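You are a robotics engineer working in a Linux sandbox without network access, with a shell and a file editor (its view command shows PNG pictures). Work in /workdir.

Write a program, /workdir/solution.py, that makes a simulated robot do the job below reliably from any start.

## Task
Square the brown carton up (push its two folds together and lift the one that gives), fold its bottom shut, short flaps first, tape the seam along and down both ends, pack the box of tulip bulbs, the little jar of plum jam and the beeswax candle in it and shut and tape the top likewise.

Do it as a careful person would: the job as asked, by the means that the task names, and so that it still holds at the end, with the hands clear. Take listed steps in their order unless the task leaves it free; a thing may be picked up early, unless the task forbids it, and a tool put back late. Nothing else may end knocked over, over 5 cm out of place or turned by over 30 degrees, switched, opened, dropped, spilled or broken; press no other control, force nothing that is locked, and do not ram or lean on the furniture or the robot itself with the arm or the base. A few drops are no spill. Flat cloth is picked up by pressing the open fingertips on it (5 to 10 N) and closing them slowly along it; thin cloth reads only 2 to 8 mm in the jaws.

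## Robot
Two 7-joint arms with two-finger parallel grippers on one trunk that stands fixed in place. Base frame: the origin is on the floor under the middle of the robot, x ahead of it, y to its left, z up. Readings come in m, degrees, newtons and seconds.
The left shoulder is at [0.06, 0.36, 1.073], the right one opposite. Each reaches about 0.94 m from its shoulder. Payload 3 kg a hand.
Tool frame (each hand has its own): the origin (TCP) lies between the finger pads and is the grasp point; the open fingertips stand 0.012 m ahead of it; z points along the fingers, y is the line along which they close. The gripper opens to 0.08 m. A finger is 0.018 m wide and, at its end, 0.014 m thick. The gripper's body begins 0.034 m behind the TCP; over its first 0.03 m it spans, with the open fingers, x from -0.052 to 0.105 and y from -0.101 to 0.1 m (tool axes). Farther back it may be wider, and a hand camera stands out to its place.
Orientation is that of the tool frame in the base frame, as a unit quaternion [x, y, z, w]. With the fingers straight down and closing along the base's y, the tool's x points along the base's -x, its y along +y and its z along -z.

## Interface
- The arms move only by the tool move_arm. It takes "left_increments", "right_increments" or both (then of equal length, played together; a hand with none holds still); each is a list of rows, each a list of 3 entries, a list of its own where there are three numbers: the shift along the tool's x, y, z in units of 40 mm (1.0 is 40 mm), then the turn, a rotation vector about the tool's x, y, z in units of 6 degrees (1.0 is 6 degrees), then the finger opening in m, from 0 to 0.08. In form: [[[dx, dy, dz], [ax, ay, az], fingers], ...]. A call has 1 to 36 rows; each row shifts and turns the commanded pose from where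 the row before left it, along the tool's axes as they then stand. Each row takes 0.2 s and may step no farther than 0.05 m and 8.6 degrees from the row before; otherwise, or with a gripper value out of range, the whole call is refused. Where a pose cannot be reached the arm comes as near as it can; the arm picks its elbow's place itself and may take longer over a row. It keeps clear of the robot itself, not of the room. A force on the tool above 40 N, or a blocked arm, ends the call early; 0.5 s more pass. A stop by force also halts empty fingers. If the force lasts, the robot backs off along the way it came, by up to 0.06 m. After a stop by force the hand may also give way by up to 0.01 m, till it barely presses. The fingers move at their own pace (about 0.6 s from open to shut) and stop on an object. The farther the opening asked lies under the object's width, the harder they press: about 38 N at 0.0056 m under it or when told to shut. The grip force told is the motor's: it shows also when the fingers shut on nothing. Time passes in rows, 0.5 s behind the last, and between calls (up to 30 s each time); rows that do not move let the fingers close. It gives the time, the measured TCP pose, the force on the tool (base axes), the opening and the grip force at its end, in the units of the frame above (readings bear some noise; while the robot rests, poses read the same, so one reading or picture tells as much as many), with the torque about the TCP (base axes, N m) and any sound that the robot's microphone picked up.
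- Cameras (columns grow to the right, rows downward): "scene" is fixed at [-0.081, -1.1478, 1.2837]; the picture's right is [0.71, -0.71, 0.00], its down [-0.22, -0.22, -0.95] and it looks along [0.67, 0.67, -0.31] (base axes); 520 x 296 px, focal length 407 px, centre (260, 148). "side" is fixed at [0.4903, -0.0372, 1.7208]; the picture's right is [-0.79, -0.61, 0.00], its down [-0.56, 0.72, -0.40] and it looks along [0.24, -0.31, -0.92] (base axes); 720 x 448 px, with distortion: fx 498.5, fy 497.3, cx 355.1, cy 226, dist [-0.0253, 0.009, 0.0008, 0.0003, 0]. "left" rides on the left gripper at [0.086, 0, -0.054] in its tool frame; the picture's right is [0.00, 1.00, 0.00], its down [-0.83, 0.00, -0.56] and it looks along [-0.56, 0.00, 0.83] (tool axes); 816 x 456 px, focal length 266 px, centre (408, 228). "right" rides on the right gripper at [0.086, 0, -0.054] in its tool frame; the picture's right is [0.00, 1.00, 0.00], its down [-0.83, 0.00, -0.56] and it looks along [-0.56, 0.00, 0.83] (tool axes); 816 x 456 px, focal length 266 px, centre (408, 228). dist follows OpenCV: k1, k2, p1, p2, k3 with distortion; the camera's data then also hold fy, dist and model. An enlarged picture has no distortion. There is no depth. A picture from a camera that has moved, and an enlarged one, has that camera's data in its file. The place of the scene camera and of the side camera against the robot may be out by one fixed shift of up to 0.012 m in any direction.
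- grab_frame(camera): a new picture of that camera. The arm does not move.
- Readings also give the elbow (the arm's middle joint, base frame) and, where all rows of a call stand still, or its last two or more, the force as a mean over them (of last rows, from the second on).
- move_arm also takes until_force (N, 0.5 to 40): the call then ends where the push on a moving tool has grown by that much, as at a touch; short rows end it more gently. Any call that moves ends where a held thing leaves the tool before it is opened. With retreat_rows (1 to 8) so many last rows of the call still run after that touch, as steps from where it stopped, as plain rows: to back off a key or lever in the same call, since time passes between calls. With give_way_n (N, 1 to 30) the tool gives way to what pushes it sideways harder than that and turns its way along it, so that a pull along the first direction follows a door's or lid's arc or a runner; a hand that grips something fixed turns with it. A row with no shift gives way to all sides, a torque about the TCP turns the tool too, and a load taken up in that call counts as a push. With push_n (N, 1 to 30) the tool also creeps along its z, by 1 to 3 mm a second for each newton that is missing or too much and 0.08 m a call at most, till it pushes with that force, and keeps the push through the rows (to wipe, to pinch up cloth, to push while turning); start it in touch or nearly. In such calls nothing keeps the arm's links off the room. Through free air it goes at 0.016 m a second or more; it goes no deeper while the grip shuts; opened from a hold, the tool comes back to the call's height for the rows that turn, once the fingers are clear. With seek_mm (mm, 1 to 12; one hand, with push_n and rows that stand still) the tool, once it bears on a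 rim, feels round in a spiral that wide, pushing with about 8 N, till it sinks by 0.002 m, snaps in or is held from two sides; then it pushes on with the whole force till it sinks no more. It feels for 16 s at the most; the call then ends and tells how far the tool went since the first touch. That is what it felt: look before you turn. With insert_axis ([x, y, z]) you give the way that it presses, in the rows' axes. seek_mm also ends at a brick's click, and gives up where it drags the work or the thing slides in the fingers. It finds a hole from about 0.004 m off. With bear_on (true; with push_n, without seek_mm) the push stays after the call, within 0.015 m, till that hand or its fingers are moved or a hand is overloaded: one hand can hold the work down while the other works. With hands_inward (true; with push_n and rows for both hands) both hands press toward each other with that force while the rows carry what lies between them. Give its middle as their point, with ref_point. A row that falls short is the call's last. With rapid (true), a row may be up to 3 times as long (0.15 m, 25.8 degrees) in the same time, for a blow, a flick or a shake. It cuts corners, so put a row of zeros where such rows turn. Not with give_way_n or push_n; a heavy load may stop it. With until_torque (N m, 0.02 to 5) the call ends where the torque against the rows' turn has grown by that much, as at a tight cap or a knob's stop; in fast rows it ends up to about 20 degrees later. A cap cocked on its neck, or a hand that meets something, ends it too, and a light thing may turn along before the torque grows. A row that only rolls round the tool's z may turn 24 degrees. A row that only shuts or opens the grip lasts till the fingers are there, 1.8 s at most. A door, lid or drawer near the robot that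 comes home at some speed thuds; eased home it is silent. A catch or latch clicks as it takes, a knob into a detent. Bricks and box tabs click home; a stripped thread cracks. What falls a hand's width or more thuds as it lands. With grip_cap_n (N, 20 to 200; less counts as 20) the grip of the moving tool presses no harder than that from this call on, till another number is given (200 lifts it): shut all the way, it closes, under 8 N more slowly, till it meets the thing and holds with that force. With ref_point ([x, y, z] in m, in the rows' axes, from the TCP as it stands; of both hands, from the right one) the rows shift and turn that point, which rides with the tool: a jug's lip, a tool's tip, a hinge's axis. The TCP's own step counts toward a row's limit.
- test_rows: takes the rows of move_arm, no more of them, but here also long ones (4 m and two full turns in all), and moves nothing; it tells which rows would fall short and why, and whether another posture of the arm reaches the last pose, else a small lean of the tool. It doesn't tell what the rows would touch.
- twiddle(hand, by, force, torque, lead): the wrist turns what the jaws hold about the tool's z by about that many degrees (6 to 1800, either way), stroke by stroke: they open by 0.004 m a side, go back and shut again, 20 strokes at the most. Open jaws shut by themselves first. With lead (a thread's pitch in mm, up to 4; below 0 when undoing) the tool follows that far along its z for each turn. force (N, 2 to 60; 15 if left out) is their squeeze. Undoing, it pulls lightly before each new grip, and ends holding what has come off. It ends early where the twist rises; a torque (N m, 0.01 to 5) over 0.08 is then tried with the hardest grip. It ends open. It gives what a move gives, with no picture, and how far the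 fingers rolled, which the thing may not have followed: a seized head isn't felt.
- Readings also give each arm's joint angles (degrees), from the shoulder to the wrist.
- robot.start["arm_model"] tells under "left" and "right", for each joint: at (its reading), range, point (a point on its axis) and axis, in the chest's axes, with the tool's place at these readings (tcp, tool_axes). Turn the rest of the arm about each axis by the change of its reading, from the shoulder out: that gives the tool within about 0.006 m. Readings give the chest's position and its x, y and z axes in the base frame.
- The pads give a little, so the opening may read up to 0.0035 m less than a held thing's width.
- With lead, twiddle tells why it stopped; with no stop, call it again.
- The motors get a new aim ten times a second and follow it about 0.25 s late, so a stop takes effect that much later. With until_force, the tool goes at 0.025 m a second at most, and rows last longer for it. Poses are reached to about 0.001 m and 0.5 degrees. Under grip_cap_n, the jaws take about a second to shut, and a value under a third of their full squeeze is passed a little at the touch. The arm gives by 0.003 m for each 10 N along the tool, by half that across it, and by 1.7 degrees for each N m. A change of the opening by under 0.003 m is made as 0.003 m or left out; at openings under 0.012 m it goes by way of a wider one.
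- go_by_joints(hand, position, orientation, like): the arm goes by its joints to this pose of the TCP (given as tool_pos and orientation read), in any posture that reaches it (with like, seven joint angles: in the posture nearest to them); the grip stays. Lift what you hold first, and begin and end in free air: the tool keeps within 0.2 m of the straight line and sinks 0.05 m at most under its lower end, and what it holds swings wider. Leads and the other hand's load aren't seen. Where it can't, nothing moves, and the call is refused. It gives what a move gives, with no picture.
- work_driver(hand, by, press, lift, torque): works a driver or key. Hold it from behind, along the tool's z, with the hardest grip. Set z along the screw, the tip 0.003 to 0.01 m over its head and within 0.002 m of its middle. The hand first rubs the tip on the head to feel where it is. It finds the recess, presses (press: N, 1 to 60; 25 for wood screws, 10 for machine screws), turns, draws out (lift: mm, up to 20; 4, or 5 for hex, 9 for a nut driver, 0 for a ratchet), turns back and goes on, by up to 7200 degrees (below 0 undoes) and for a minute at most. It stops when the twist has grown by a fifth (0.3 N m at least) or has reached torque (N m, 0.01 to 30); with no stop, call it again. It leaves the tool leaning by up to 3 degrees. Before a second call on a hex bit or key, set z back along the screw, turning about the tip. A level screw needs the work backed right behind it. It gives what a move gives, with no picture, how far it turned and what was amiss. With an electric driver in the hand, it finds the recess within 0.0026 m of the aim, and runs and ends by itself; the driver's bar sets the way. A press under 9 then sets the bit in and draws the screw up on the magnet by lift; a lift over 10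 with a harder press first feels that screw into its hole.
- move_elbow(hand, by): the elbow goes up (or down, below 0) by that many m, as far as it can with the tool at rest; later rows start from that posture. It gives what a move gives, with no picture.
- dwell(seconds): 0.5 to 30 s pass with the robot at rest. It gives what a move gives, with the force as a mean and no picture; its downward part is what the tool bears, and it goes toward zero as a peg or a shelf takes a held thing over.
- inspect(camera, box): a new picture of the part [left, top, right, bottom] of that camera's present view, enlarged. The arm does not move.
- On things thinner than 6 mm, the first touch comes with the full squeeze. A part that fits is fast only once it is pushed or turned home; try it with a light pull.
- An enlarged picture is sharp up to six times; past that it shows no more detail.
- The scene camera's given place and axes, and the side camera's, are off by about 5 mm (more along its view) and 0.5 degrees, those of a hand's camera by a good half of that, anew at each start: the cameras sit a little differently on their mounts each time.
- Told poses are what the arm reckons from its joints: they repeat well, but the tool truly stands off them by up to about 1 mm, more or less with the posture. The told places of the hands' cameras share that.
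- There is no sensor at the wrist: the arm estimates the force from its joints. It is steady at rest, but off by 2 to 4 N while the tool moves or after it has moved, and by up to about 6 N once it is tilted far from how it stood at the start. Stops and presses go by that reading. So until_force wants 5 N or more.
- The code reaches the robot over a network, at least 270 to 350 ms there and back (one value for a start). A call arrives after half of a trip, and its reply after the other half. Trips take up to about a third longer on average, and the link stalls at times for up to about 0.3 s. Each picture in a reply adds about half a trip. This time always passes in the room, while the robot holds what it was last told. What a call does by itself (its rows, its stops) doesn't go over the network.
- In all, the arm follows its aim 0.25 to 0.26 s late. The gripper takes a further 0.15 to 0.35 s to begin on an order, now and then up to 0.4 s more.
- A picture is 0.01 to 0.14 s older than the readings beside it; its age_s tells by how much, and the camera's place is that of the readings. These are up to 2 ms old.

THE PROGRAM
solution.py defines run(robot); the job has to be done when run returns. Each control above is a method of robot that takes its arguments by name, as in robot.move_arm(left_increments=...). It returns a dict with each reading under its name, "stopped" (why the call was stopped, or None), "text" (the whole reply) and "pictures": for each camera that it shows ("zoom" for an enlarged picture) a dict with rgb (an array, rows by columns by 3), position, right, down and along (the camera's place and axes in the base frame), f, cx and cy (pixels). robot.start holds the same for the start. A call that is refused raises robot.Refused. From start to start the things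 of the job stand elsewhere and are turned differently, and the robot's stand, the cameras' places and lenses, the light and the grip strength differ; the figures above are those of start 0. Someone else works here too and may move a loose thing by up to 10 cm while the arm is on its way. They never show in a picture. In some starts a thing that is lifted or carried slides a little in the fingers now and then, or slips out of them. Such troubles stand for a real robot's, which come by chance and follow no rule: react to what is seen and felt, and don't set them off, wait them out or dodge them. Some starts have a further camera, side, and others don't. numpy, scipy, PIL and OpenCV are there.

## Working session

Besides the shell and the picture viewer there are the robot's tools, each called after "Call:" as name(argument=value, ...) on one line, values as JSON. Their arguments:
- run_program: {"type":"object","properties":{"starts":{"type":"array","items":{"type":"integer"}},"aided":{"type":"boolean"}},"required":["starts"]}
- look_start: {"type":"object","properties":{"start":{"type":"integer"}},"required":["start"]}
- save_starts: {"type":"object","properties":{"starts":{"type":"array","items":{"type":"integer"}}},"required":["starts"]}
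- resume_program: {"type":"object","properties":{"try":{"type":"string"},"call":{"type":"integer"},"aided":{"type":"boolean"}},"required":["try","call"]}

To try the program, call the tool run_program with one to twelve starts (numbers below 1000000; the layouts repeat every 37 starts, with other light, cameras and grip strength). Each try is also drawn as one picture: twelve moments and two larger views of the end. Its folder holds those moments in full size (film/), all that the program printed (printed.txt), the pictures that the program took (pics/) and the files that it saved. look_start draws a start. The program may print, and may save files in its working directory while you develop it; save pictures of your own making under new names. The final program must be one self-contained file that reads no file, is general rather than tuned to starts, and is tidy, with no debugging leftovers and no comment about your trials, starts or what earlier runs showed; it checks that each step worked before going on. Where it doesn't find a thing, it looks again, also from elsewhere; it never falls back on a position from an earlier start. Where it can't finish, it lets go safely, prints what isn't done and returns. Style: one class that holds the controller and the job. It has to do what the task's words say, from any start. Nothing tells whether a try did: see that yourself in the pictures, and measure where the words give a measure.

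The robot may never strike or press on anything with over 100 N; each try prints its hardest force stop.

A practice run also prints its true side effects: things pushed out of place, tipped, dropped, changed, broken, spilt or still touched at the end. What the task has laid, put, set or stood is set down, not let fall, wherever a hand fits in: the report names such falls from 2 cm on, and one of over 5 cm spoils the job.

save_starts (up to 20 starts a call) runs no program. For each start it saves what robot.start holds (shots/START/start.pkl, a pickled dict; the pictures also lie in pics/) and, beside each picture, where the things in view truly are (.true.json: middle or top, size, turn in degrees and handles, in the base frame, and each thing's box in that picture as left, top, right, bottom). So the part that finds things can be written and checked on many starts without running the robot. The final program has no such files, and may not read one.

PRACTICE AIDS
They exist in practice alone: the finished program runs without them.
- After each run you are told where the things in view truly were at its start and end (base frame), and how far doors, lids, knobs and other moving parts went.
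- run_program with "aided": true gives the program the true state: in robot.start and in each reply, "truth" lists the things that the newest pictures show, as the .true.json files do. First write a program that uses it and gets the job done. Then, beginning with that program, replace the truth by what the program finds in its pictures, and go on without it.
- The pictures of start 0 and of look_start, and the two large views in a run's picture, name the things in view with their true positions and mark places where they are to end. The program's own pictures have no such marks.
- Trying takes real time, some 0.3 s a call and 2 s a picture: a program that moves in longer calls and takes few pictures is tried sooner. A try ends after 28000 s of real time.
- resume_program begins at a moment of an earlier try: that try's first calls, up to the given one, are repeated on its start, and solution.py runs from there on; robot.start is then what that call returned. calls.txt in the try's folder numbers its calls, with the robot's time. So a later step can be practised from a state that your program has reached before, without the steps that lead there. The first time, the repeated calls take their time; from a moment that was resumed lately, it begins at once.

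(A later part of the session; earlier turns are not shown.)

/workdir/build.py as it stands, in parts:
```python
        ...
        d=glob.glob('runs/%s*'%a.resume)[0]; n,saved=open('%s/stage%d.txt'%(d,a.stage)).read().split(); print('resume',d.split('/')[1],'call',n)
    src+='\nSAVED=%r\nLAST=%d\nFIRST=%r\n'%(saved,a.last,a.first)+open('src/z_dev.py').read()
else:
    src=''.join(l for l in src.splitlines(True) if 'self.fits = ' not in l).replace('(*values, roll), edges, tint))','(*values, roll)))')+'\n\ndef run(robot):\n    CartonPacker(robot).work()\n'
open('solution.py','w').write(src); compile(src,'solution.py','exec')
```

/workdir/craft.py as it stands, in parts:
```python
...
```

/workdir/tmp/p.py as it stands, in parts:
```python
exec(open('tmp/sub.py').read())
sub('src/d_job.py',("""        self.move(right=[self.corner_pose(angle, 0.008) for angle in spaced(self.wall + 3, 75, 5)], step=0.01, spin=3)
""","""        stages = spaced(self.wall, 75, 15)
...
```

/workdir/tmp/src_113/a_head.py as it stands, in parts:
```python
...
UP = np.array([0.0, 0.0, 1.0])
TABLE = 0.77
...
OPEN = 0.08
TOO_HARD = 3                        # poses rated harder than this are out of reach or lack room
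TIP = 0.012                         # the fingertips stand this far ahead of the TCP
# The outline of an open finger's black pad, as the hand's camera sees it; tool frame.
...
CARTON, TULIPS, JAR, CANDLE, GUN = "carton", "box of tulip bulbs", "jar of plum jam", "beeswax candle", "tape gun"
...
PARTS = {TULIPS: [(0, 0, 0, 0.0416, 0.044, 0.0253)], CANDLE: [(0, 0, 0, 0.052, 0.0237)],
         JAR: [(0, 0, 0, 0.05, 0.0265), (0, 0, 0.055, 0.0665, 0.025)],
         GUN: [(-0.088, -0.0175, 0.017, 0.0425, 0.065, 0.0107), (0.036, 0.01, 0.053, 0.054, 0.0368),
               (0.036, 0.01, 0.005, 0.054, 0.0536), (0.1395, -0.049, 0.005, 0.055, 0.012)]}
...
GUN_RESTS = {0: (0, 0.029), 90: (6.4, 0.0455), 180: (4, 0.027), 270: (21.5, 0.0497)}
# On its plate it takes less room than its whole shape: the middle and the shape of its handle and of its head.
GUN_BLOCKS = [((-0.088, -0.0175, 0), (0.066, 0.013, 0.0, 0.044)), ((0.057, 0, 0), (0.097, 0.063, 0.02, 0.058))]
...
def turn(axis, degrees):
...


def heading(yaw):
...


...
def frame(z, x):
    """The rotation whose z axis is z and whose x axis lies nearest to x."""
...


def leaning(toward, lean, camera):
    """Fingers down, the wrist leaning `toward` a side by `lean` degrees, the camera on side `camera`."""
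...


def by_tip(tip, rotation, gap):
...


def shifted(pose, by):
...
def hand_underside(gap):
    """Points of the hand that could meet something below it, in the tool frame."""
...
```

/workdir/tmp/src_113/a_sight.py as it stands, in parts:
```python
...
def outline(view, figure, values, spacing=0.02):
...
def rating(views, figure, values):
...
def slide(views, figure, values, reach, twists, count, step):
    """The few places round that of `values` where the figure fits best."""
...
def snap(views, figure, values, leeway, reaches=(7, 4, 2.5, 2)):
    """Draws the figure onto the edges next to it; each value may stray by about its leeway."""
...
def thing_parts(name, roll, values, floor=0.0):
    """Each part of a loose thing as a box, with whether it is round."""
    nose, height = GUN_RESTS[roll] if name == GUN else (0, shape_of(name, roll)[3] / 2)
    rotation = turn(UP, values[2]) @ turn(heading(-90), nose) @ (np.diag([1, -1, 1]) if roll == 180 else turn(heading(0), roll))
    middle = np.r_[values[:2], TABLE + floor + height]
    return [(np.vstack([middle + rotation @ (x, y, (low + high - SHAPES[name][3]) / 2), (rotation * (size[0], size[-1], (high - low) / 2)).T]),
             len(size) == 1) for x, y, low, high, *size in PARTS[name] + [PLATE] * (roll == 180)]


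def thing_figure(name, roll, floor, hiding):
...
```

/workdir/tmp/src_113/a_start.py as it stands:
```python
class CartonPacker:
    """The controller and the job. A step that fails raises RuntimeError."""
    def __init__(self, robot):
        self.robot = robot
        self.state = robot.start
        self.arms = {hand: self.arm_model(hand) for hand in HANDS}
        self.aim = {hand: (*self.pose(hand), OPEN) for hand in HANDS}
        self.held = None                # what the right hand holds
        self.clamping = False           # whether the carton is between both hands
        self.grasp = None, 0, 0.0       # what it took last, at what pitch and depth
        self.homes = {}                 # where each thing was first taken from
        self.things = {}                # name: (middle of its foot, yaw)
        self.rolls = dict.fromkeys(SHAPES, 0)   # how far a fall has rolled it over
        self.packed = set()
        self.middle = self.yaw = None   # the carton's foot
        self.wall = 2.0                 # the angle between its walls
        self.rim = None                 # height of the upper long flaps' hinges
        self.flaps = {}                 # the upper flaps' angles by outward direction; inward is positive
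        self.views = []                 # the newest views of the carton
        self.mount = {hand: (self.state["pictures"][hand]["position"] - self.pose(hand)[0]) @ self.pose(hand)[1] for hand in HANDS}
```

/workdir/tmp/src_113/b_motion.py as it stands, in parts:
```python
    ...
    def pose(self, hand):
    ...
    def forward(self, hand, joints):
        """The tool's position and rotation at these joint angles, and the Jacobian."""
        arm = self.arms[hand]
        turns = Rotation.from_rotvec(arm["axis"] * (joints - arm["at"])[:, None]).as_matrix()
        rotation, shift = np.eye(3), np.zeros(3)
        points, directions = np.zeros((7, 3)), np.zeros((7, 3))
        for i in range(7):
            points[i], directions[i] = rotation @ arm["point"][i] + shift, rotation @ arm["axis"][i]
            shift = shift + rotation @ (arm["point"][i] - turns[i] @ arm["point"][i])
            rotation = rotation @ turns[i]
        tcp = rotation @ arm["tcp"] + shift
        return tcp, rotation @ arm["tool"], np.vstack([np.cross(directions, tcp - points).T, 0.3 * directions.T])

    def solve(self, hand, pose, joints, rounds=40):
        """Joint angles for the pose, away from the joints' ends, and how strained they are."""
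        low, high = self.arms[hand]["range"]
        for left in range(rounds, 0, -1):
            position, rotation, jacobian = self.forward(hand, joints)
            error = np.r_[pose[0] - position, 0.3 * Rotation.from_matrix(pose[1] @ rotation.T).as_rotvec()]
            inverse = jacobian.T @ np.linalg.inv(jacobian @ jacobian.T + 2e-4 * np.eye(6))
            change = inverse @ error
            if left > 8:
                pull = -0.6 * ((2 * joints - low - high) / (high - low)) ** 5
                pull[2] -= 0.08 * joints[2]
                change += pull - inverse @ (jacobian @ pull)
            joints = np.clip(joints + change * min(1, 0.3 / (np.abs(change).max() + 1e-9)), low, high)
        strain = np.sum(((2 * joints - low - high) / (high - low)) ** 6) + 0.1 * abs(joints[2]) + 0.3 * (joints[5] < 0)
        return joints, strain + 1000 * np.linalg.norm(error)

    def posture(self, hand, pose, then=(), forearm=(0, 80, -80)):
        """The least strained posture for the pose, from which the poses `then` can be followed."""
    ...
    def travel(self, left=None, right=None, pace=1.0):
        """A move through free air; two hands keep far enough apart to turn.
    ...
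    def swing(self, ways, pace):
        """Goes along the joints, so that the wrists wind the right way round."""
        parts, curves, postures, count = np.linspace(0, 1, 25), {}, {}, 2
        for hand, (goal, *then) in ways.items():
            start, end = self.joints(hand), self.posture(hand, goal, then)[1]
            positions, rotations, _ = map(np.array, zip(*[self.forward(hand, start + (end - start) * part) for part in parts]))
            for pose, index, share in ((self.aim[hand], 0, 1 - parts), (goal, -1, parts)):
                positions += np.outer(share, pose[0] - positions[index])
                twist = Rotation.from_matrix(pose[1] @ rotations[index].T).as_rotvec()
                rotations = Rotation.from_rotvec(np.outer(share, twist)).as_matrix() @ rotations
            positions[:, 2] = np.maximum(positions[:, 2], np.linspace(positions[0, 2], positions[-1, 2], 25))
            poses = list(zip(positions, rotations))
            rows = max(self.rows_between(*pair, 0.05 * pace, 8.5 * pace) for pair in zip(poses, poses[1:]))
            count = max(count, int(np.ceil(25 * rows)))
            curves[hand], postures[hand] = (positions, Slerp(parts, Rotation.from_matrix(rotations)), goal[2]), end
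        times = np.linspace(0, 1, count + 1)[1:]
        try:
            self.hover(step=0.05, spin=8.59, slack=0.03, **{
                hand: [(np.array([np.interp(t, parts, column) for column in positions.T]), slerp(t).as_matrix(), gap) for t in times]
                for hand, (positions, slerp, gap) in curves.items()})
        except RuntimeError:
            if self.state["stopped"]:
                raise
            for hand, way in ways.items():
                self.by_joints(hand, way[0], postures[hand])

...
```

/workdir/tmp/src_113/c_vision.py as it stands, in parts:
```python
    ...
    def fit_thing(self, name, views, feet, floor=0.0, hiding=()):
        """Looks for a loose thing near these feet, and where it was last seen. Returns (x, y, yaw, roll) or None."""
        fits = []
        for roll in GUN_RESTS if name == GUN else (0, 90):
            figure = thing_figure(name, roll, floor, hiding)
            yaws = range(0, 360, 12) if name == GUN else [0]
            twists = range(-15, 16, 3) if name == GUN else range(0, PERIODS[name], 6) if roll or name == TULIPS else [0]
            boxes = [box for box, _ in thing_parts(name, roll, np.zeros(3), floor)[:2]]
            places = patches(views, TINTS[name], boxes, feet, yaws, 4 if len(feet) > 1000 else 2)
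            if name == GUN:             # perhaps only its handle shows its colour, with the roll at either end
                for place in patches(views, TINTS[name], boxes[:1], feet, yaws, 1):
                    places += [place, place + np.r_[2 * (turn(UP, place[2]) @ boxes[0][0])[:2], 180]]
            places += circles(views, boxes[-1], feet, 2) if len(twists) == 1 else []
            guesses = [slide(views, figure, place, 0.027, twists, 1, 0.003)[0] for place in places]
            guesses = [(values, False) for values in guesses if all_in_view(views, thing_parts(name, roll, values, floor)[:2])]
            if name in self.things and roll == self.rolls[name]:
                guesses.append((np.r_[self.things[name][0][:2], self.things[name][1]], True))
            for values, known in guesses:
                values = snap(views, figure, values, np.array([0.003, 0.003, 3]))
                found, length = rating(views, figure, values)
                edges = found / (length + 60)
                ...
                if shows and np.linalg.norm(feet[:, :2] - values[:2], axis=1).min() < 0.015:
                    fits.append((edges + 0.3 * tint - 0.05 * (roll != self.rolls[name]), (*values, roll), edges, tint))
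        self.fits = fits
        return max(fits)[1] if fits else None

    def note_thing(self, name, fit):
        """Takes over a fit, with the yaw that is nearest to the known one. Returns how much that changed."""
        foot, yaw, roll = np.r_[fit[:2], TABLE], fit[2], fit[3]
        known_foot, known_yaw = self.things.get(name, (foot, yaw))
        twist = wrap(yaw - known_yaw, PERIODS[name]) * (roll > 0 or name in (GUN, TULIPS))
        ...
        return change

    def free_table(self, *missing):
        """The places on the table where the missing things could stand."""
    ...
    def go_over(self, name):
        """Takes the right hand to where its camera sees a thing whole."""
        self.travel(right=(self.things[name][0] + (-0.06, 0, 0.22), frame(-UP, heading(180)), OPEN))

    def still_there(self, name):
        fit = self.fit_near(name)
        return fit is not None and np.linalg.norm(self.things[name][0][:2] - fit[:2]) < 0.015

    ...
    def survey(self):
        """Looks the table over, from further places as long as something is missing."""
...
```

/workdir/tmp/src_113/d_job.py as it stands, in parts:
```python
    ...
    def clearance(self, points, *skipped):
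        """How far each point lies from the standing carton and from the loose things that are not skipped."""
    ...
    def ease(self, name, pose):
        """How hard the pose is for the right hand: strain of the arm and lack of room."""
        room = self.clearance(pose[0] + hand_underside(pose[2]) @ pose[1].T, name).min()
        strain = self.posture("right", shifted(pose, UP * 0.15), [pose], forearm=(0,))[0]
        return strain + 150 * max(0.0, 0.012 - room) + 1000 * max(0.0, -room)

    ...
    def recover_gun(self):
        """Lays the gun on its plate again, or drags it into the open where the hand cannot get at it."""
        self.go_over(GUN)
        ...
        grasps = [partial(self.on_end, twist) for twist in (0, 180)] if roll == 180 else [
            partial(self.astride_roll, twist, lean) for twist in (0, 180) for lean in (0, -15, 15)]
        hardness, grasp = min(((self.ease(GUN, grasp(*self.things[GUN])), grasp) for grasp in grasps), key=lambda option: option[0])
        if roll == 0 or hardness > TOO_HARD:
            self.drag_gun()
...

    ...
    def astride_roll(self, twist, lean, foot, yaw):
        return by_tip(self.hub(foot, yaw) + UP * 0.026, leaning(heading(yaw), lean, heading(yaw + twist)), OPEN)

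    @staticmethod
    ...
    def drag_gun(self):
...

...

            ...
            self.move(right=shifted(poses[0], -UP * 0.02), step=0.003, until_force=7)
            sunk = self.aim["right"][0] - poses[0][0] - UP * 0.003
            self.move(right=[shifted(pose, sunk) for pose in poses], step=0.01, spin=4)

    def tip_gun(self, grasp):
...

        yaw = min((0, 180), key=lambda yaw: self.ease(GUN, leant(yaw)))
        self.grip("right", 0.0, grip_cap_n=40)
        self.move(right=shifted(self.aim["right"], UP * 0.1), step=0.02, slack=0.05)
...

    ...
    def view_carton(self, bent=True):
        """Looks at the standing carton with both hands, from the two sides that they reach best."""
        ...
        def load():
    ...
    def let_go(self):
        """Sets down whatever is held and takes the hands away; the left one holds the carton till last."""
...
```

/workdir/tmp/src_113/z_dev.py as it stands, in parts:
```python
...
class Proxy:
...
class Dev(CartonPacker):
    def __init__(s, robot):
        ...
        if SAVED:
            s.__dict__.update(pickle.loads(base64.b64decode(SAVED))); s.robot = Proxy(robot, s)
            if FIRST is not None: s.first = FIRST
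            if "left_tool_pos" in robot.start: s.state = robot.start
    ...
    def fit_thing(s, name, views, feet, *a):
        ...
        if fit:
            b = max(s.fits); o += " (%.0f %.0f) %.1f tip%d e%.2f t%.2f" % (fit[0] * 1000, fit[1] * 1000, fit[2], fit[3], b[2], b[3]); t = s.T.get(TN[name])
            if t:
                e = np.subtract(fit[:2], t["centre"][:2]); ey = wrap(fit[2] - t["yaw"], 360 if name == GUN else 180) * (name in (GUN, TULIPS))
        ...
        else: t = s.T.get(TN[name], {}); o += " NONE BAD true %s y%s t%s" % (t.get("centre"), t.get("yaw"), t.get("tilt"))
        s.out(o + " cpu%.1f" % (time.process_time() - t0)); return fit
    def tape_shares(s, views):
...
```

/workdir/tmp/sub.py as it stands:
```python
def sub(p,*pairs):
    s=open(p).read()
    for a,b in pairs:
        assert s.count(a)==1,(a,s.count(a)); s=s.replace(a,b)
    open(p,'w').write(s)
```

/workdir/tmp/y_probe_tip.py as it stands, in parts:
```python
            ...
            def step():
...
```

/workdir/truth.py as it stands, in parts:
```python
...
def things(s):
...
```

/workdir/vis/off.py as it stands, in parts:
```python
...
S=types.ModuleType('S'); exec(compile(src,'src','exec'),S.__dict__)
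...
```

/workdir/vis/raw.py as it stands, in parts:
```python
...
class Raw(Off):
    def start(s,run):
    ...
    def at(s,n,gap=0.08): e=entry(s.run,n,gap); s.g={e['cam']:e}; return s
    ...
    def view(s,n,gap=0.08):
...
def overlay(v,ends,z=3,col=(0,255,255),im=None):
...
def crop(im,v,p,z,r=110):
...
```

View /workdir/tmp/v.png

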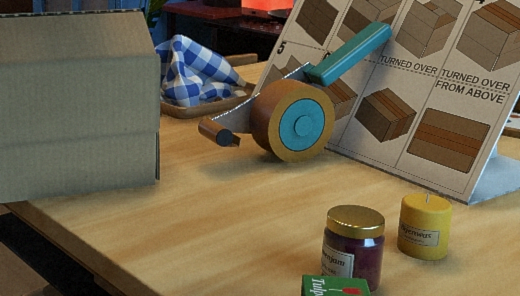

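```bash
cd /workdir && python3 - <<'E'
exec(open('tmp/sub.py').read())
sub('src/a_head.py',
("""# On its plate it takes less room""","""# On its edge, its handle may be propped up on something: the roll and about how far that turns it round its hub.
GUN_PROPS = list(itertools.product((90, 270), (20, 40, 60)))
# On its plate it takes less room"""))
sub('src/a_start.py',
("""        self.packed = set()
""","""        self.prop = 0.0                 # how far the gun's handle is propped up
        self.packed = set()
"""))
sub('src/a_sight.py',
('''    """Each part of a loose thing as a box, with whether it is round."""
''','''    """Each part of a loose thing as a box, with whether it is round. Values: x, y, yaw and, if it is propped up, by how much."""
'''),
("""    middle = np.r_[values[:2], TABLE + floor + height]
    return""","""    middle = np.r_[values[:2], TABLE + floor + height]
    for prop in values[3:]:
        hub, raised = rotation @ (*PARTS[GUN][2][:2], 0), turn(heading(values[2] + 90), prop)
        middle, rotation = middle + hub - raised @ hub, raised @ rotation
    return"""))
sub('src/c_vision.py',
("""Returns (x, y, yaw, roll) or None.\"\"\"
        fits = []
        for roll in GUN_RESTS if name == GUN else (0, 90):
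""","""Returns (roll, x, y, yaw, perhaps prop) or None.\"\"\"
        fits = []
        for roll, *prop in [(roll,) for roll in GUN_RESTS] + GUN_PROPS if name == GUN else [(0,), (90,)]:
            if prop and fits and max(fits)[1][0] % 180 == 0:
                break
"""),
("""thing_parts(name, roll, np.zeros(3), floor)[:2]]""","""thing_parts(name, roll, np.r_[0, 0, 0, prop], floor)[:2]]"""),
("""slide(views, figure, place, 0.027""","""slide(views, figure, np.r_[place, prop], 0.027"""),
("""roll == self.rolls[name]:
                guesses.append((np.r_[self.things[name][0][:2], self.things[name][1]], True))""",
"""roll == self.rolls[name]:
                guesses.append((np.r_[self.things[name][0][:2], self.things[name][1], prop], True))"""),
("""np.array([0.003, 0.003, 3]))
                found""","""np.array([0.003, 0.003, 3, 4])[:len(values)])
                found"""),
("""(*values, roll), edges, tint))""","""(roll, *values), edges, tint))"""),
("""        foot, yaw, roll = np.r_[fit[:2], TABLE], fit[2], fit[3]
""","""        roll, foot, yaw = fit[0], np.r_[fit[1:3], TABLE], fit[3]
        if name == GUN:
            self.prop = sum(fit[4:])
"""),
("""self.things[name][0][:2] - fit[:2])""","""self.things[name][0][:2] - fit[1:3])"""))
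sub('src/d_job.py',
("""if roll == 0 or hardness > TOO_HARD:""","""if roll == 0 or self.prop > 12 or hardness > TOO_HARD:"""),
("""or drags it into the open where the hand cannot get at it.""","""or drags it into the open where it leans or the hand cannot get at it."""))
sub('src/z_dev.py',
("""        if fit:
            b = max(s.fits); o +=""","""        keep = fit
        if fit:
            o += " prop%.0f" % sum(fit[4:]) * (len(fit) > 4); fit = (*fit[1:4], fit[0])
            b = max(s.fits); o +="""),
("""(time.process_time() - t0)); return fit""","""(time.process_time() - t0)); return keep"""),
("""s.robot = Proxy(robot, s)
            if FIRST""","""s.robot = Proxy(robot, s); s.__dict__.setdefault("prop", 0.0)
            if FIRST"""))
sub('build.py',("""'(*values, roll), edges, tint))','(*values, roll)))'""","""'(roll, *values), edges, tint))','(roll, *values)))'"""))
E
cd vis && cat > t_prop.py <<'E'
from raw import *
r=Raw().start('113_start147'); r.prop=0; r.middle=np.array([0.615,-0.138,0.77]); r.yaw=-19; r.rim=S.RIM_BOTTOM_UP
r.at(1 if False else 177); 
for ns in ((177,179),(182,183),(185,186),(199,200),(202,203),(206,207)):
    V=[r.view(n) for n in ns]; t=time.time(); fit=r.fit_thing(S.GUN,V,r.free_table(S.GUN))
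    print(ns,'%.0fs'%(time.time()-t),[(np.round(f[1],3).tolist(),round(f[2],2),round(f[3],2)) for f in sorted(r.fits,reverse=True)[:3]])
    if fit: print('   hub',S.thing_parts(S.GUN,fit[0],np.array(fit[1:]))[2][0][0].round(3).tolist(),'handle',S.thing_parts(S.GUN,fit[0],np.array(fit[1:]))[0][0][0].round(3).tolist())
E
python3 t_prop.py
```

```text
(177, 179) 40s []
(182, 183) 45s [([270.0, 0.938, -0.271, 164.746, 40.994], np.float64(0.31), np.float32(0.39)), ([270.0, 0.939, -0.27, 166.264, 56.247], np.float64(0.32), np.float32(0.34)), ([270.0, 0.938, -0.271, 164.726, 40.95], np.float64(0.3), np.float32(0.39))]
   hub [0.902, -0.262, 0.824] handle [1.006, -0.291, 0.891]
(185, 186) 37s []
(199, 200) 38s []
(202, 203) 41s [([270.0, 0.939, -0.267, 167.417, 56.029], np.float64(0.33), np.float32(0.29)), ([270.0, 0.938, -0.271, 164.953, 40.916], np.float64(0.29), np.float32(0.38)), ([270.0, 0.938, -0.271, 164.799, 40.518], np.float64(0.29), np.float32(0.38))]
   hub [0.903, -0.259, 0.824] handle [0.987, -0.278, 0.917]
(206, 207) 36s []
```

```bash
cd /workdir && python3 - <<'E'
exec(open('tmp/sub.py').read())
sub('src/c_vision.py',
("""                values = snap(views, figure, values, np.array([0.003, 0.003, 3, 4])[:len(values)])
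""","""                values = snap(views, figure, values, np.array([0.003, 0.003, 3, 4])[:len(values)])
                if prop:
                    trials = values + np.outer(range(-12, 13), (0, 0, 0, 1))
                    values = snap(views, figure, max(trials, key=lambda trial: rating(views, figure, trial)[0]), np.array([0.003, 0.003, 3, 2]))
"""))
E
cd vis && cat >> t_prop.py <<'E'
    if ns==(182,183):
        fig=S.thing_figure(S.GUN,fit[0],0,()); ims=[crop(overlay(v,S.outline(v,fig,np.array(fit[1:]),0.01)),v,[0.93,-0.27,0.85],3) for v in V]
        Image.fromarray(np.hstack(ims)).save('/workdir/tmp/v.png')
E
sed -i 's/for ns in ((177,179),(182,183),(185,186),(199,200),(202,203),(206,207))/for ns in ((177,179),(182,183),(185,186),(202,203))/' t_prop.py; python3 t_prop.py
```

```text
(177, 179) 46s []
(182, 183) 49s [([270.0, 0.937, -0.272, 166.511, 53.736], np.float64(0.35), np.float32(0.36)), ([270.0, 0.94, -0.266, 167.458, 49.164], np.float64(0.37), np.float32(0.3)), ([270.0, 0.937, -0.272, 165.796, 54.68], np.float64(0.34), np.float32(0.35))]
   hub [0.9, -0.263, 0.824] handle [0.988, -0.285, 0.913]
(185, 186) 39s []
(202, 203) 47s [([270.0, 0.94, -0.267, 167.715, 49.488], np.float64(0.4), np.float32(0.32)), ([270.0, 0.937, -0.272, 166.017, 54.445], np.float64(0.35), np.float32(0.34)), ([270.0, 0.939, -0.27, 165.314, 46.082], np.float64(0.33), np.float32(0.39))]
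   hub [0.903, -0.26, 0.824] handle [0.998, -0.281, 0.906]
```

View /workdir/tmp/v.png

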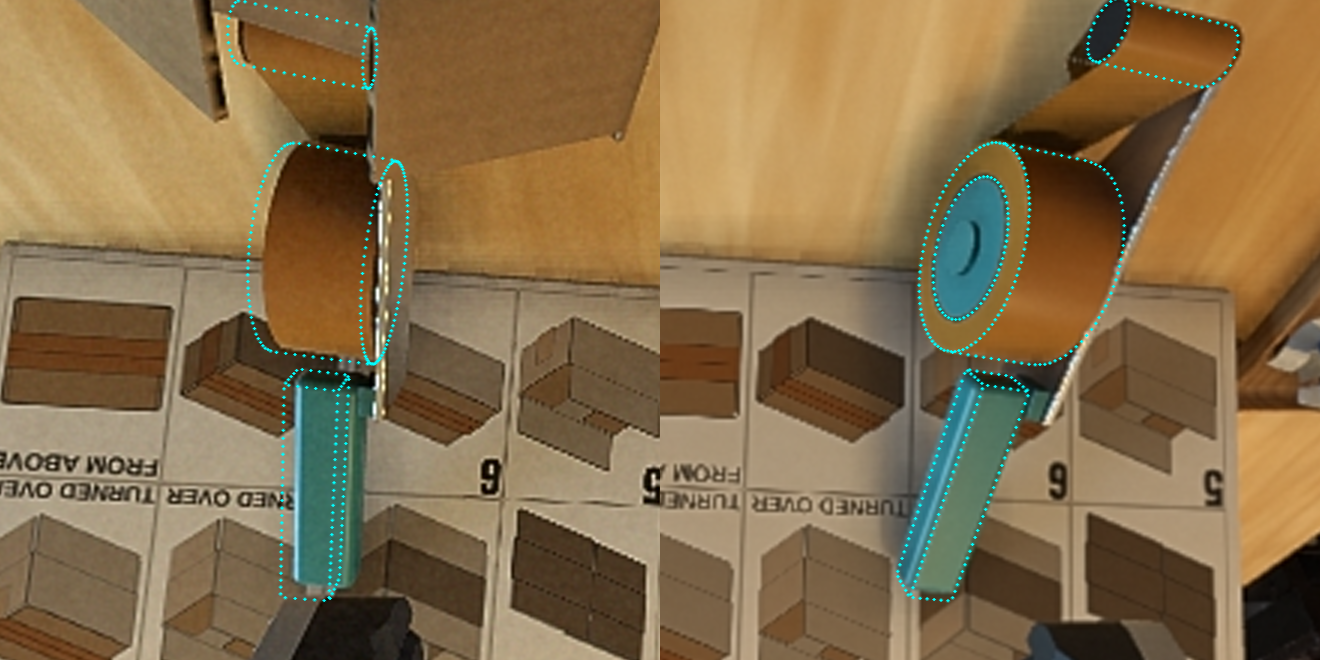

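```bash
cd /workdir && python3 - <<'E'
exec(open('tmp/sub.py').read())
sub('src/c_vision.py',
("""        self.travel(right=(self.things[name][0] + (-0.06, 0, 0.22), frame(-UP, heading(180)), OPEN))
""","""        x, y, _ = self.things[name][0]
        height, short = max(0.22, (self.rim or 0) + 0.11), max(0.0, x - 0.82)
        self.travel(right=(np.array([x - 0.06 - short, y, TABLE + height]), leaning(heading(180), np.degrees(short / height), heading(180)), OPEN))
"""))
E
python3 craft.py 113_start147 140 7 "
o.middle=P(0.618,-0.139); o.yaw=-19; o.rim=RIM_BOTTOM_UP; o.wall=90; o.flaps={0:88.,180:88.,90:50.,270:50.}
o.homes={GUN:(P(0.76,-0.667),-0.8)}; o.things={GUN:o.homes[GUN]}; o.grasp=(GUN,0,0.0)
" && python3 build.py --resume 113_start147 --stage 7 --last 9
```

```text
resume 113_start147 call 140
```

Call:
resume_program(try="113_start147", call=140, aided=true)

```text
start 147: the program ran to its end; ended at 3662 s after 643 calls; force stops 0; side effects: none; picture: runs/116_start147/film.png
truly, at the start (base frame, m): brown carton middle [0.641, -0.25, 0.772], turned -89.0 degrees; box of tulip bulbs middle [0.622, -0.013, 0.791], turned -66.0 degrees; brown carton inside top [0.598, -0.25, 0.843], turned -89.0 degrees; little jar of plum jam middle [0.688, -0.534, 0.804], turned -117.0 degrees; beeswax candle middle [0.72, -0.045, 0.797], turned -97.0 degrees; brown carton back bottom flap middle [0.559, -0.391, 0.781], turned to 0.0 degrees (shut 90.0, open 0.0); brown carton right bottom flap middle [0.563, -0.421, 0.774], turned to -0.0 degrees (shut 90.0, open 0.0); brown carton left bottom flap middle [0.56, -0.221, 0.778], turned to 0.0 degrees (shut 90.0, open 0.0); brown carton back wall middle [0.643, -0.39, 0.781], turned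 to 178.0 degrees (shut 90.0, open 0.0); brown carton right wall middle [0.643, -0.42, 0.774], turned to 2.0 degrees (shut 90.0, open 0.0); brown carton left wall middle [0.64, -0.22, 0.778], turned to 2.0 degrees (shut 90.0, open 0.0); brown carton front bottom flap middle [0.557, -0.251, 0.772], turned to 0.0 degrees (shut 90.0, open 0.0); brown carton left top flap middle [0.72, -0.218, 0.778], turned to 0.0 degrees (shut 90.0, open 0.0); brown carton back top flap middle [0.726, -0.388, 0.781], turned to 0.0 degrees (shut 90.0, open 0.0); brown carton front top flap middle [0.724, -0.249, 0.772], turned to 0.0 degrees (shut 90.0, open 0.0)
truly, at the end (base frame, m): brown carton middle [0.601, -0.198, 0.889], turned -19.0 degrees; box of tulip bulbs middle [0.591, -0.596, 0.791], turned -135.0 degrees; brown carton inside top [0.624, -0.13, 0.931], turned -19.0 degrees; little jar of plum jam middle [0.688, -0.534, 0.804], turned -117.0 degrees; beeswax candle middle [0.8, -0.536, 0.797], turned -82.0 degrees; brown carton left bottom flap middle [0.564, -0.112, 0.934], turned to 88.7 degrees (shut 90.0, open 0.0); brown carton front bottom flap middle [0.61, -0.171, 0.959], turned to 52.9 degrees (shut 90.0, open 0.0); brown carton back bottom flap middle [0.644, -0.092, 0.959], turned to 53.0 degrees (shut 90.0, open 0.0); brown carton left wall middle [0.531, -0.098, 0.889], turned to 87.2 degrees (shut 90.0, open 0.0); brown carton right bottom flap middle [0.69, -0.151, 0.934], turned to 88.7 degrees (shut 90.0, open 0.0); brown carton back wall middle [0.654, -0.065, 0.889], turned to 92.8 degrees (shut 90.0, open 0.0); brown carton right wall middle [0.724, -0.164, 0.889], turned to 87.2 degrees (shut 90.0, open 0.0); brown carton left top flap middle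 [0.531, -0.098, 0.809], turned to -0.0 degrees (shut 90.0, open 0.0); brown carton front top flap middle [0.601, -0.198, 0.805], turned to 0.9 degrees (shut 90.0, open 0.0); brown carton back top flap middle [0.653, -0.065, 0.805], turned to 1.3 degrees (shut 90.0, open 0.0); brown carton right top flap middle [0.724, -0.165, 0.809], turned to -0.8 degrees (shut 90.0, open 0.0)
truly, parts that move: brown carton back bottom flap turns from 90 (shut) to 0 (open) degrees: 0 at the start, -3.3 to 90.3 on the way, 53 at the end; brown carton right bottom flap turns from 90 (shut) to 0 (open) degrees: -0 at the start, -0 to 135.7 on the way, 88.7 at the end; brown carton left bottom flap turns from 90 (shut) to 0 (open) degrees: 0 at the start, 0 to 129.2 on the way, 88.7 at the end; brown carton back wall turns from 90 (shut) to 0 (open) degrees: 178 at the start, 45 to 178 on the way, 92.8 at the end; brown carton right wall turns from 90 (shut) to 0 (open) degrees: 2 at the start, 2 to 135 on the way, 87.2 at the end; brown carton left wall turns from 90 (shut) to 0 (open) degrees: 2 at the start, 2 to 135 on the way, 87.2 at the end; brown carton front bottom flap turns from 90 (shut) to 0 (open) degrees: 0 at the start, -0.4 to 90.4 on the way, 52.9 at the end; brown carton left top flap turns from 90 (shut) to 0 (open) degrees: 0 at the start, 0 to 0 on the way, -0 at the end
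Trying to tape the bottom: could not take hold of the tape gun
Trying to tape the bottom: could not take hold of the tape gun
Trying to tape the bottom: could not take hold of the tape gun
Trying to tape the bottom: could not take hold of the tape gun
Trying to tape the bottom: could not take hold of the tape gun
Trying to tape the bottom: could not take hold of the tape gun
```

```bash
cd /workdir && cp tmp/final_4.py solution.py; ./lc - . 70 150 | grep -v "SEE carton\|travel>swing |L\|rise"
```

```text
runs/116_start147 22:18
SEE tape gun NONE BAD true [0.926, -0.27, 0.851] y167.0 t90
SEE box of tulip bulbs (591 -596) 45.6 tip0 e0.36 t0.32 ERR(-0.5 0.1) 0.6 tilt0 z21
SEE beeswax candle (799 -534) 0.0 tip0 e0.49 t0.27 ERR(-0.5 1.6) 0.0 tilt0 z27
SEE jar of plum jam (688 -532) 0.0 tip0 e0.42 t0.39 ERR(-0.2 2.0) -0.0 tilt0 z34
SEE tape gun prop53 (936 -271) 166.8 tip270 e0.47 t0.37 ERR(9.8 -0.9) -0.2 tilt90 z81 BAD
=== stage 7 tape the bottom call 150 real 149
#152 t474 travel>swing |R p(759 -270 1047) F(0 0 -0) g79.9
SEE tape gun prop56 (939 -271) 166.4 tip270 e0.51 t0.14 ERR(13.0 -1.2) -0.6 tilt90 z81 BAD
#154 t490 travel>swing |R p(898 -268 1020) F(-1 1 -1) g15.5
#155 t492 drag_gun>feel_down |R p(899 -268 960) F(-1 -0 -1) g15.5
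#156 t495 drag_gun>feel_down |R p(897 -268 902) F(0 1 0) g15.5
#157 t497 recover_gun>drag_gun |R p(898 -268 893) F(0 -1 0) g15.5 STOP row 6 touch 
JUMP teal tape gun [0.926, -0.27, 0.85] 167.0 [0.895, -0.259, 0.857] 169.0 90
#158 t503 recover_gun>drag_gun |R p(692 -370 887) F(2 0 0) g15.5
SEE tape gun NONE BAD true [0.895, -0.259, 0.857] y169.0 t90
SEE box of tulip bulbs (590 -596) 45.4 tip0 e0.39 t0.33 ERR(-0.6 0.5) 0.4 tilt0 z21
SEE beeswax candle (799 -534) 0.0 tip0 e0.50 t0.26 ERR(-0.5 1.6) 0.0 tilt0 z27
SEE jar of plum jam (687 -532) 0.0 tip0 e0.41 t0.38 ERR(-0.8 2.0) -0.0 tilt0 z34
SEE tape gun prop68 (912 -260) 171.1 tip270 e0.45 t0.44 ERR(17.0 -0.8) 2.1 tilt90 z87 BAD
#171 t591 travel>swing |R p(760 -260 1046) F(-1 0 -0) g79.9
SEE tape gun prop70 (915 -259) 170.1 tip270 e0.49 t0.15 ERR(19.7 0.4) 1.1 tilt90 z87 BAD
#173 t607 travel>swing |R p(873 -258 1020) F(-1 0 -1) g15.1
#174 t609 drag_gun>feel_down |R p(873 -258 960) F(-0 -1 1) g15.1
#175 t612 drag_gun>feel_down |R p(873 -257 900) F(-1 0 1) g15.1
JUMP teal tape gun [0.902, -0.26, 0.856] 169.0 [0.923, -0.264, 0.85] 169.0 90
#176 t614 recover_gun>drag_gun |R p(873 -257 892) F(0 -1 2) g15.1 STOP row 6 touch 
JUMP teal tape gun [0.923, -0.264, 0.85] 169.0 [0.891, -0.251, 0.857] 176.0 90
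#177 t620 recover_gun>drag_gun |R p(693 -370 886) F(1 1 1) g15.1
SEE tape gun NONE BAD true [0.891, -0.251, 0.857] y176.0 t90
SEE box of tulip bulbs (591 -596) 45.4 tip0 e0.42 t0.32 ERR(-0.5 0.3) 0.4 tilt0 z21
SEE beeswax candle (800 -535) 0.0 tip0 e0.47 t0.28 ERR(-0.4 1.4) 0.0 tilt0 z27
SEE jar of plum jam (688 -532) 0.0 tip0 e0.40 t0.37 ERR(-0.4 1.6) -0.0 tilt0 z34
SEE tape gun prop71 (910 -252) 175.1 tip270 e0.48 t0.47 ERR(18.8 -0.7) -0.9 tilt90 z87 BAD
#190 t707 travel>swing |R p(760 -252 1046) F(-1 0 -1) g79.9
SEE tape gun prop65 (911 -250) 175.7 tip270 e0.50 t0.19 ERR(19.8 0.7) -0.3 tilt90 z87 BAD
#192 t723 travel>swing |R p(869 -253 1021) F(-1 -1 -1) g15.1
#193 t724 drag_gun>feel_down |R p(869 -253 960) F(-0 -0 -0) g15.1
#194 t728 drag_gun>feel_down |R p(868 -253 899) F(-0 0 -0) g15.1
#195 t730 recover_gun>drag_gun |R p(868 -253 894) F(-1 0 2) g15.3 STOP row 5 touch 
JUMP teal tape gun [0.903, -0.252, 0.855] 176.0 [0.724, -0.374, 0.857] 179.0 90
#196 t736 recover_gun>drag_gun |R p(692 -371 890) F(2 -0 2) g15.3
SEE tape gun prop68 (741 -373) 180.2 tip270 e0.38 t0.37 ERR(17.4 1.3) 1.2 tilt90 z87 BAD
SEE box of tulip bulbs (590 -596) 45.7 tip0 e0.38 t0.36 ERR(-0.8 0.4) 0.7 tilt0 z21
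SEE beeswax candle (799 -535) 0.0 tip0 e0.44 t0.29 ERR(-0.5 1.4) 0.0 tilt0 z27
SEE jar of plum jam (687 -532) 0.0 tip0 e0.38 t0.38 ERR(-0.6 1.8) -0.0 tilt0 z34
```

```bash
cd /workdir && python3 - <<'E'
exec(open('tmp/sub.py').read())
sub('src/d_job.py',
("""if roll == 0 or self.prop > 12 or hardness > TOO_HARD:""","""if roll == 0 or hardness > TOO_HARD:"""),
("""or drags it into the open where it leans or the hand cannot get at it.""","""or drags it into the open where the hand cannot get at it."""),
("""partial(self.astride_roll, twist, lean) for twist in (0, 180) for lean in (0, -15, 15)]""",
 """partial(self.astride_roll, *way) for way in ((0, -10), (0, -25), (180, 5), (180, -10), (180, 20))]"""),
("""        return by_tip(self.hub(foot, yaw) + UP * 0.026, leaning(heading(yaw), lean, heading(yaw + twist)), OPEN)
""","""        \"\"\"The hand on the roll of the gun that stands on its edge, leaning toward its nose by `lean` from square.\"\"\"
        rotation = leaning(heading(yaw), lean + self.prop - GUN_RESTS[self.rolls[GUN]][0], heading(yaw + twist))
        return by_tip(self.hub(foot, yaw) - rotation[:, 2] * 0.026, rotation, OPEN)
"""),
("""        yaw = min((0, 180), key=lambda yaw: self.ease(GUN, leant(yaw)))
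""","""        self.prop = 0.0
        yaw = min((0, 180), key=lambda yaw: self.ease(GUN, leant(yaw)))
"""),
("""poses[0][0] - UP * 0.003
""","""poses[0][0] - UP * 0.005
"""))
E
cat > tmp/y_once.py <<'E'

    def attempt(self, name, step):
        for again in range(2):
            try:
                if again:
                    self.let_go()
                    self.view_carton()
                    self.survey()
                step()
                return True
            except (RuntimeError, self.robot.Refused) as trouble:
                print(f"Trying to {name}: {trouble}")
                if "take hold" in str(trouble) or "find" in str(trouble): break
        return False
E
cp tmp/y_once.py src/y_probe.py
cd vis && cat > t_g.py <<'E'
from raw import *
import pickle
from functools import partial
o=S.CartonPacker(types.SimpleNamespace(start=pickle.load(open('/workdir/shots/147/start.pkl','rb'))))
o.middle=np.array([0.63,-0.135,0.77]); o.yaw=-18; o.rim=S.RIM_BOTTOM_UP
P=lambda x,y:np.array([x,y,0.77])
for foot,yaw,roll,prop in ((P(0.938,-0.27),167,270,53),(P(0.74,-0.373),180,270,68),(P(0.74,-0.373),180,270,0),(P(0.74,-0.373),180,90,0),(P(0.74,-0.373),0,270,0),(P(0.74,-0.373),0,270,68),(P(0.783,-0.648),20,90,0),(P(0.74,-0.4),90,270,0),(P(0.74,-0.4),-90,270,68)):
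    o.things={S.GUN:(foot,yaw)}; o.rolls[S.GUN]=roll; o.prop=prop
    ways=((0, -10), (0, -25), (180, 5), (180, -10), (180, 20)); e=[o.ease(S.GUN,o.astride_roll(*w,foot,yaw)) for w in ways]
    grasp=partial(o.astride_roll,*ways[int(np.argmin(e))]); o.prop=0
    def leant(yaw):
        way = S.heading(yaw + roll)
        edge, tilt = S.TURN_PLACE + S.heading(-90) * 0.015 - way * 0.06, S.turn(np.cross(S.UP, way), 36)
        position, rotation, _ = grasp(edge - way * 0.025, yaw)
        return edge + tilt @ (position - edge), tilt @ rotation, 0.0
    print(foot[:2].tolist(),yaw,roll,prop,np.round(e,1),'down',np.round([o.ease(S.GUN,leant(y)) for y in (0,180)],1))
E
python3 t_g.py
```

```text
[0.938, -0.27] 167 270 53 [ 0.1 24.4  0.1  0.1 20.3] down [0.  0.1]
[0.74, -0.373] 180 270 68 [ 0.7  0.1  0.7  0.9 45.4] down [ 0.6 29.6]
[0.74, -0.373] 180 270 0 [ 0.2 48.   0.3  0.5  0.3] down [0.3 0. ]
[0.74, -0.373] 180 90 0 [0.  0.3 0.3 0.3 0.3] down [0.1 0. ]
[0.74, -0.373] 0 270 0 [0.2 0.5 0.  0.4 0. ] down [0.  0.1]
[0.74, -0.373] 0 270 68 [ 78.1  21.7 130.3  77.7 176. ] down [ 0.6 29.6]
[0.783, -0.648] 20 90 0 [ 1.   0.6  8.8  0.  50.2] down [0.  0.5]
[0.74, -0.4] 90 270 0 [0.1 0.1 0.  0.  0. ] down [0.  0.1]
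[0.74, -0.4] -90 270 68 [0.  0.  0.1 0.1 0.1] down [ 0.6 29.6]
```

```bash
cd /workdir && python3 build.py --resume 113_start147 --stage 7 --last 9
```

```text
resume 113_start147 call 140
```

Call:
resume_program(try="113_start147", call=140, aided=true)

```text
start 147: the program ran to its end; ended at 583 s after 41 calls; force stops 0; side effects: none; picture: runs/117_start147/film.png
truly, at the start (base frame, m): brown carton middle [0.641, -0.25, 0.772], turned -89.0 degrees; box of tulip bulbs middle [0.622, -0.013, 0.791], turned -66.0 degrees; brown carton inside top [0.598, -0.25, 0.843], turned -89.0 degrees; little jar of plum jam middle [0.688, -0.534, 0.804], turned -117.0 degrees; beeswax candle middle [0.72, -0.045, 0.797], turned -97.0 degrees; brown carton back bottom flap middle [0.559, -0.391, 0.781], turned to 0.0 degrees (shut 90.0, open 0.0); brown carton right bottom flap middle [0.563, -0.421, 0.774], turned to -0.0 degrees (shut 90.0, open 0.0); brown carton left bottom flap middle [0.56, -0.221, 0.778], turned to 0.0 degrees (shut 90.0, open 0.0); brown carton back wall middle [0.643, -0.39, 0.781], turned to 178.0 degrees (shut 90.0, open 0.0); brown carton right wall middle [0.643, -0.42, 0.774], turned to 2.0 degrees (shut 90.0, open 0.0); brown carton left wall middle [0.64, -0.22, 0.778], turned to 2.0 degrees (shut 90.0, open 0.0); brown carton front bottom flap middle [0.557, -0.251, 0.772], turned to 0.0 degrees (shut 90.0, open 0.0); brown carton left top flap middle [0.72, -0.218, 0.778], turned to 0.0 degrees (shut 90.0, open 0.0); brown carton back top flap middle [0.726, -0.388, 0.781], turned to 0.0 degrees (shut 90.0, open 0.0); brown carton front top flap middle [0.724, -0.249, 0.772], turned to 0.0 degrees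 (shut 90.0, open 0.0)
truly, at the end (base frame, m): brown carton middle [0.595, -0.203, 0.889], turned -17.0 degrees; box of tulip bulbs middle [0.591, -0.596, 0.791], turned -135.0 degrees; brown carton inside top [0.616, -0.134, 0.931], turned -17.0 degrees; little jar of plum jam middle [0.688, -0.534, 0.804], turned -117.0 degrees; beeswax candle middle [0.8, -0.536, 0.797], turned -82.0 degrees; brown carton front bottom flap middle [0.604, -0.176, 0.959], turned to 52.9 degrees (shut 90.0, open 0.0); brown carton right bottom flap middle [0.683, -0.153, 0.934], turned to 88.7 degrees (shut 90.0, open 0.0); brown carton right wall middle [0.717, -0.165, 0.889], turned to 87.2 degrees (shut 90.0, open 0.0); brown carton back bottom flap middle [0.635, -0.095, 0.959], turned to 52.9 degrees (shut 90.0, open 0.0); brown carton left bottom flap middle [0.555, -0.117, 0.934], turned to 88.7 degrees (shut 90.0, open 0.0); teal tape gun middle [0.928, -0.272, 0.851], turned 166.0 degrees; brown carton front top flap middle [0.595, -0.202, 0.805], turned to 0.9 degrees (shut 90.0, open 0.0); brown carton right top flap middle [0.717, -0.165, 0.809], turned to -0.8 degrees (shut 90.0, open 0.0); brown carton back wall middle [0.643, -0.068, 0.889], turned to 92.8 degrees (shut 90.0, open 0.0); brown carton left wall middle [0.522, -0.105, 0.889], turned to 87.2 degrees (shut 90.0, open 0.0); light swift arm middle [0.602, -0.475, 0.679], turned -90.0 degrees
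truly, parts that move: brown carton back bottom flap turns from 90 (shut) to 0 (open) degrees: 0 at the start, 0 to 53.2 on the way, 52.9 at the end; brown carton right bottom flap turns from 90 (shut) to 0 (open) degrees: -0 at the start, -0 to 88.7 on the way, 88.7 at the end; brown carton left bottom flap turns from 90 (shut) to 0 (open) degrees: 0 at the start, 0 to 88.7 on the way, 88.7 at the end; brown carton back wall turns from 90 (shut) to 0 (open) degrees: 178 at the start, 92.7 to 178 on the way, 92.8 at the end; brown carton right wall turns from 90 (shut) to 0 (open) degrees: 2 at the start, 2 to 87.3 on the way, 87.2 at the end; brown carton left wall turns from 90 (shut) to 0 (open) degrees: 2 at the start, 2 to 87.3 on the way, 87.2 at the end; brown carton front bottom flap turns from 90 (shut) to 0 (open) degrees: 0 at the start, 0 to 80.7 on the way, 52.9 at the end; brown carton left top flap turns from 90 (shut) to 0 (open) degrees: 0 at the start, 0 to 0 on the way, 0 at the end
Trying to tape the bottom: stopped in row 9 (right hand): the arm was blocked (forearm on something outside); the commanded pose is now the measured one
Trying to tape the bottom: the fingers have lost their hold
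```

```bash
cd /workdir && cp tmp/final_4.py solution.py; ./lc - "stage 7" 130 150 | grep -v "SEE carton\|travel>swing |L\|rise\|SEE b\|SEE jar\|roll |" | head -50
```

```text
runs/117_start147 22:29
=== stage 7 tape the bottom call 150 real 143
#152 t473 travel>swing |R p(759 -270 1047) F(-1 -1 -0) g79.9
SEE tape gun prop53 (937 -270) 167.0 tip270 e0.51 t0.14 ERR(10.6 -0.4) 0.0 tilt90 z81 BAD
#154 t490 travel>swing |R p(879 -258 975) F(-2 -0 1) g79.9
#155 t492 recover_gun>feel_down |R p(878 -257 914) F(0 0 -0) g79.9
#156 t494 recover_gun>feel_down |R p(882 -255 894) F(-1 -1 -1) g79.9 STOP row 9 arm was blocked (forearm on something outside); the com TXT the right 
FAILED (see printed) [9.6, -28.4, -0.8, 142.8, -0.4, 65.5, 9.3] [-3.0, 52.4, 13.0, 76.7, -54.8, 23.0, -119.0]
#158 t496 let_go>grip |R p(882 -255 895) F(-0 -1 -1) g79.9 TXT the right forearm leant on something, up to 15 N / hardest press of base, trunk or arm 
#159 t498 let_go>let_go |L p(450 300 1125) F(0 -1 -1) g79.9 |R p(867 -253 912) F(-1 1 -0) g79.9 TXT the right forearm leant on something, up to 11 N /
SEE tape gun prop53 (935 -270) 166.8 tip270 e0.40 t0.00 ERR(9.0 -0.3) -0.2 tilt90 z81 BAD
#169 t549 travel>swing |R p(760 -270 1048) F(-1 0 -1) g79.9 TXT hardest press of base, trunk or arm so far: 45 N
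SEE tape gun prop56 (939 -271) 166.6 tip270 e0.50 t0.14 ERR(12.7 -1.3) -0.4 tilt90 z81 BAD
#171 t563 travel>swing |R p(888 -260 979) F(-1 -1 -0) g79.9 TXT hardest press of base, trunk or arm so far: 45 N
#172 t564 recover_gun>feel_down |R p(887 -259 919) F(-0 -1 -1) g79.9 TXT hardest press of base, trunk or arm so far: 45 N
#173 t568 recover_gun>feel_down |R p(888 -259 860) F(-0 0 0) g79.9 TXT the right forearm leant on something, up to 7 N / hardest press of base, trunk 
#174 t570 tip_gun>grip |R p(888 -259 860) F(0 2 4) g54.2 TXT the right forearm leant on something, up to 8 N / hardest press of base, trunk or arm so 
#175 t572 recover_gun>tip_gun |R p(888 -260 940) F(-1 -1 -0) g0.0 STOP row 5 held thing left the tool  hardest press of base, trunk or arm so far: 45 
#176 t573 recover_gun>tip_gun |R p(888 -260 958) F(0 0 -1) g0.0 TXT hardest press of base, trunk or arm so far: 45 N
#177 t577 travel>swing |R p(683 -406 965) F(3 -2 2) g0.0 TXT hardest press of base, trunk or arm so far: 45 N
GAVE UP
FAILED (see printed) [24.1, -29.1, -13.8, 142.4, -7.0, 66.2, 15.0] [6.6, 44.1, -1.9, 70.3, -26.7, 103.2, 17.9]
#179 t580 let_go>grip |R p(683 -406 965) F(3 -2 2) g0.0 TXT hardest press of base, trunk or arm so far: 45 N
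#180 t581 let_go>let_go |L p(450 300 1125) F(-1 -0 -0) g79.9 |R p(696 -393 982) F(1 -1 0) g40.0 TXT hardest press of base, trunk or arm so far: 45 N
```

```bash
cd /workdir && grep -n "self.forward(" src/*.py | cut -c1-160; python3 - <<'E'
exec(open('tmp/sub.py').read())
sub('src/b_motion.py',
('''        """The tool's position and rotation at these joint angles, and the Jacobian."""''','''        """The tool's position and rotation at these joint angles, the Jacobian and the joints' places."""'''),
("""0.3 * directions.T])
""","""0.3 * directions.T]), points
"""),
("""position, rotation, jacobian = self.forward""","""position, rotation, jacobian, _ = self.forward"""),
("""positions, rotations, _ = map(np.array, zip(*[self.forward(hand, start + (end - start) * part) for part in parts]))""",
 """positions, rotations = map(np.array, zip(*[self.forward(hand, start + (end - start) * part)[:2] for part in parts]))"""))
sub('src/d_job.py',
("""        room = self.clearance(pose[0] + hand_underside(pose[2]) @ pose[1].T, name).min()
        strain = self.posture("right", shifted(pose, UP * 0.15), [pose], forearm=(0,))[0]
""","""        strain, joints = self.posture("right", shifted(pose, UP * 0.15), [pose], forearm=(0,))
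        elbow, _, wrist = self.forward("right", self.solve("right", pose, joints, 20)[0])[3][3:6]
        room = min(self.clearance(pose[0] + hand_underside(pose[2]) @ pose[1].T, name).min(),
                   self.clearance(np.linspace(elbow, wrist, 9), name).min() - FOREARM)
"""))
sub('src/a_head.py',
("""TIP = 0.012 ""","""FOREARM = 0.08                      # it keeps within this of the line from the elbow to the wrist
TIP = 0.012 """))
E
cd vis && cat >> t_g.py <<'E'
o.things={}; o.middle=np.array([0.618,-0.139,0.77])
for j in ([-3.0, 52.4, 13.0, 76.7, -54.8, 23.0, -119.0],):
    f=o.forward('right',np.radians(j)); print(f[0].round(3).tolist(),f[3].round(3).tolist()); print(o.clearance(np.linspace(f[3][3],f[3][5],9)).round(3).tolist())
E
python3 t_g.py; grep -A3 "^#173\|^#172" ../runs/117_start147/log.txt | grep err
```

```text
src/b_motion.py:46:            position, rotation, jacobian = self.forward(hand, joints)
src/b_motion.py:157:            positions, rotations, _ = map(np.array, zip(*[self.forward(hand, start + (end - start) * part) for part in parts]))
[0.938, -0.27] 167 270 53 [44.2 39.4 28.1 33.8 20.3] down [0.  0.1]
[0.74, -0.373] 180 270 68 [ 0.7  0.1  0.7  0.9 45.4] down [ 0.6 37.3]
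[0.74, -0.373] 180 270 0 [ 0.2 48.   0.3  0.5  0.3] down [ 0.3 12. ]
[0.74, -0.373] 180 90 0 [0.  0.3 0.3 0.3 0.3] down [0.1 0. ]
[0.74, -0.373] 0 270 0 [0.2 0.5 0.  0.4 0. ] down [0.  0.1]
[0.74, -0.373] 0 270 68 [ 78.1  21.7 130.3  77.7 176. ] down [ 0.6 37.3]
[0.783, -0.648] 20 90 0 [ 1.   0.6  8.8  0.  50.2] down [0.  0.5]
[0.74, -0.4] 90 270 0 [0.1 0.1 0.  0.  0. ] down [0.  0.1]
[0.74, -0.4] -90 270 68 [0.  0.  0.1 0.1 0.1] down [ 0.6 37.3]
[0.882, -0.255, 0.894] [[0.06, -0.36, 1.073], [0.06, -0.36, 1.073], [0.31, -0.373, 1.266], [0.36, -0.357, 1.202], [0.708, -0.296, 1.031], [0.708, -0.296, 1.031], [0.822, -0.242, 0.973]]
[0.229, 0.198, 0.174, 0.153, 0.132, 0.112, 0.091, 0.07, 0.059]
   err right [-0.1  0.2  0.3] 0.48 deg [3.0, 52.7, 7.3, 67.9, -21.9, 38.3, 34.0]
```

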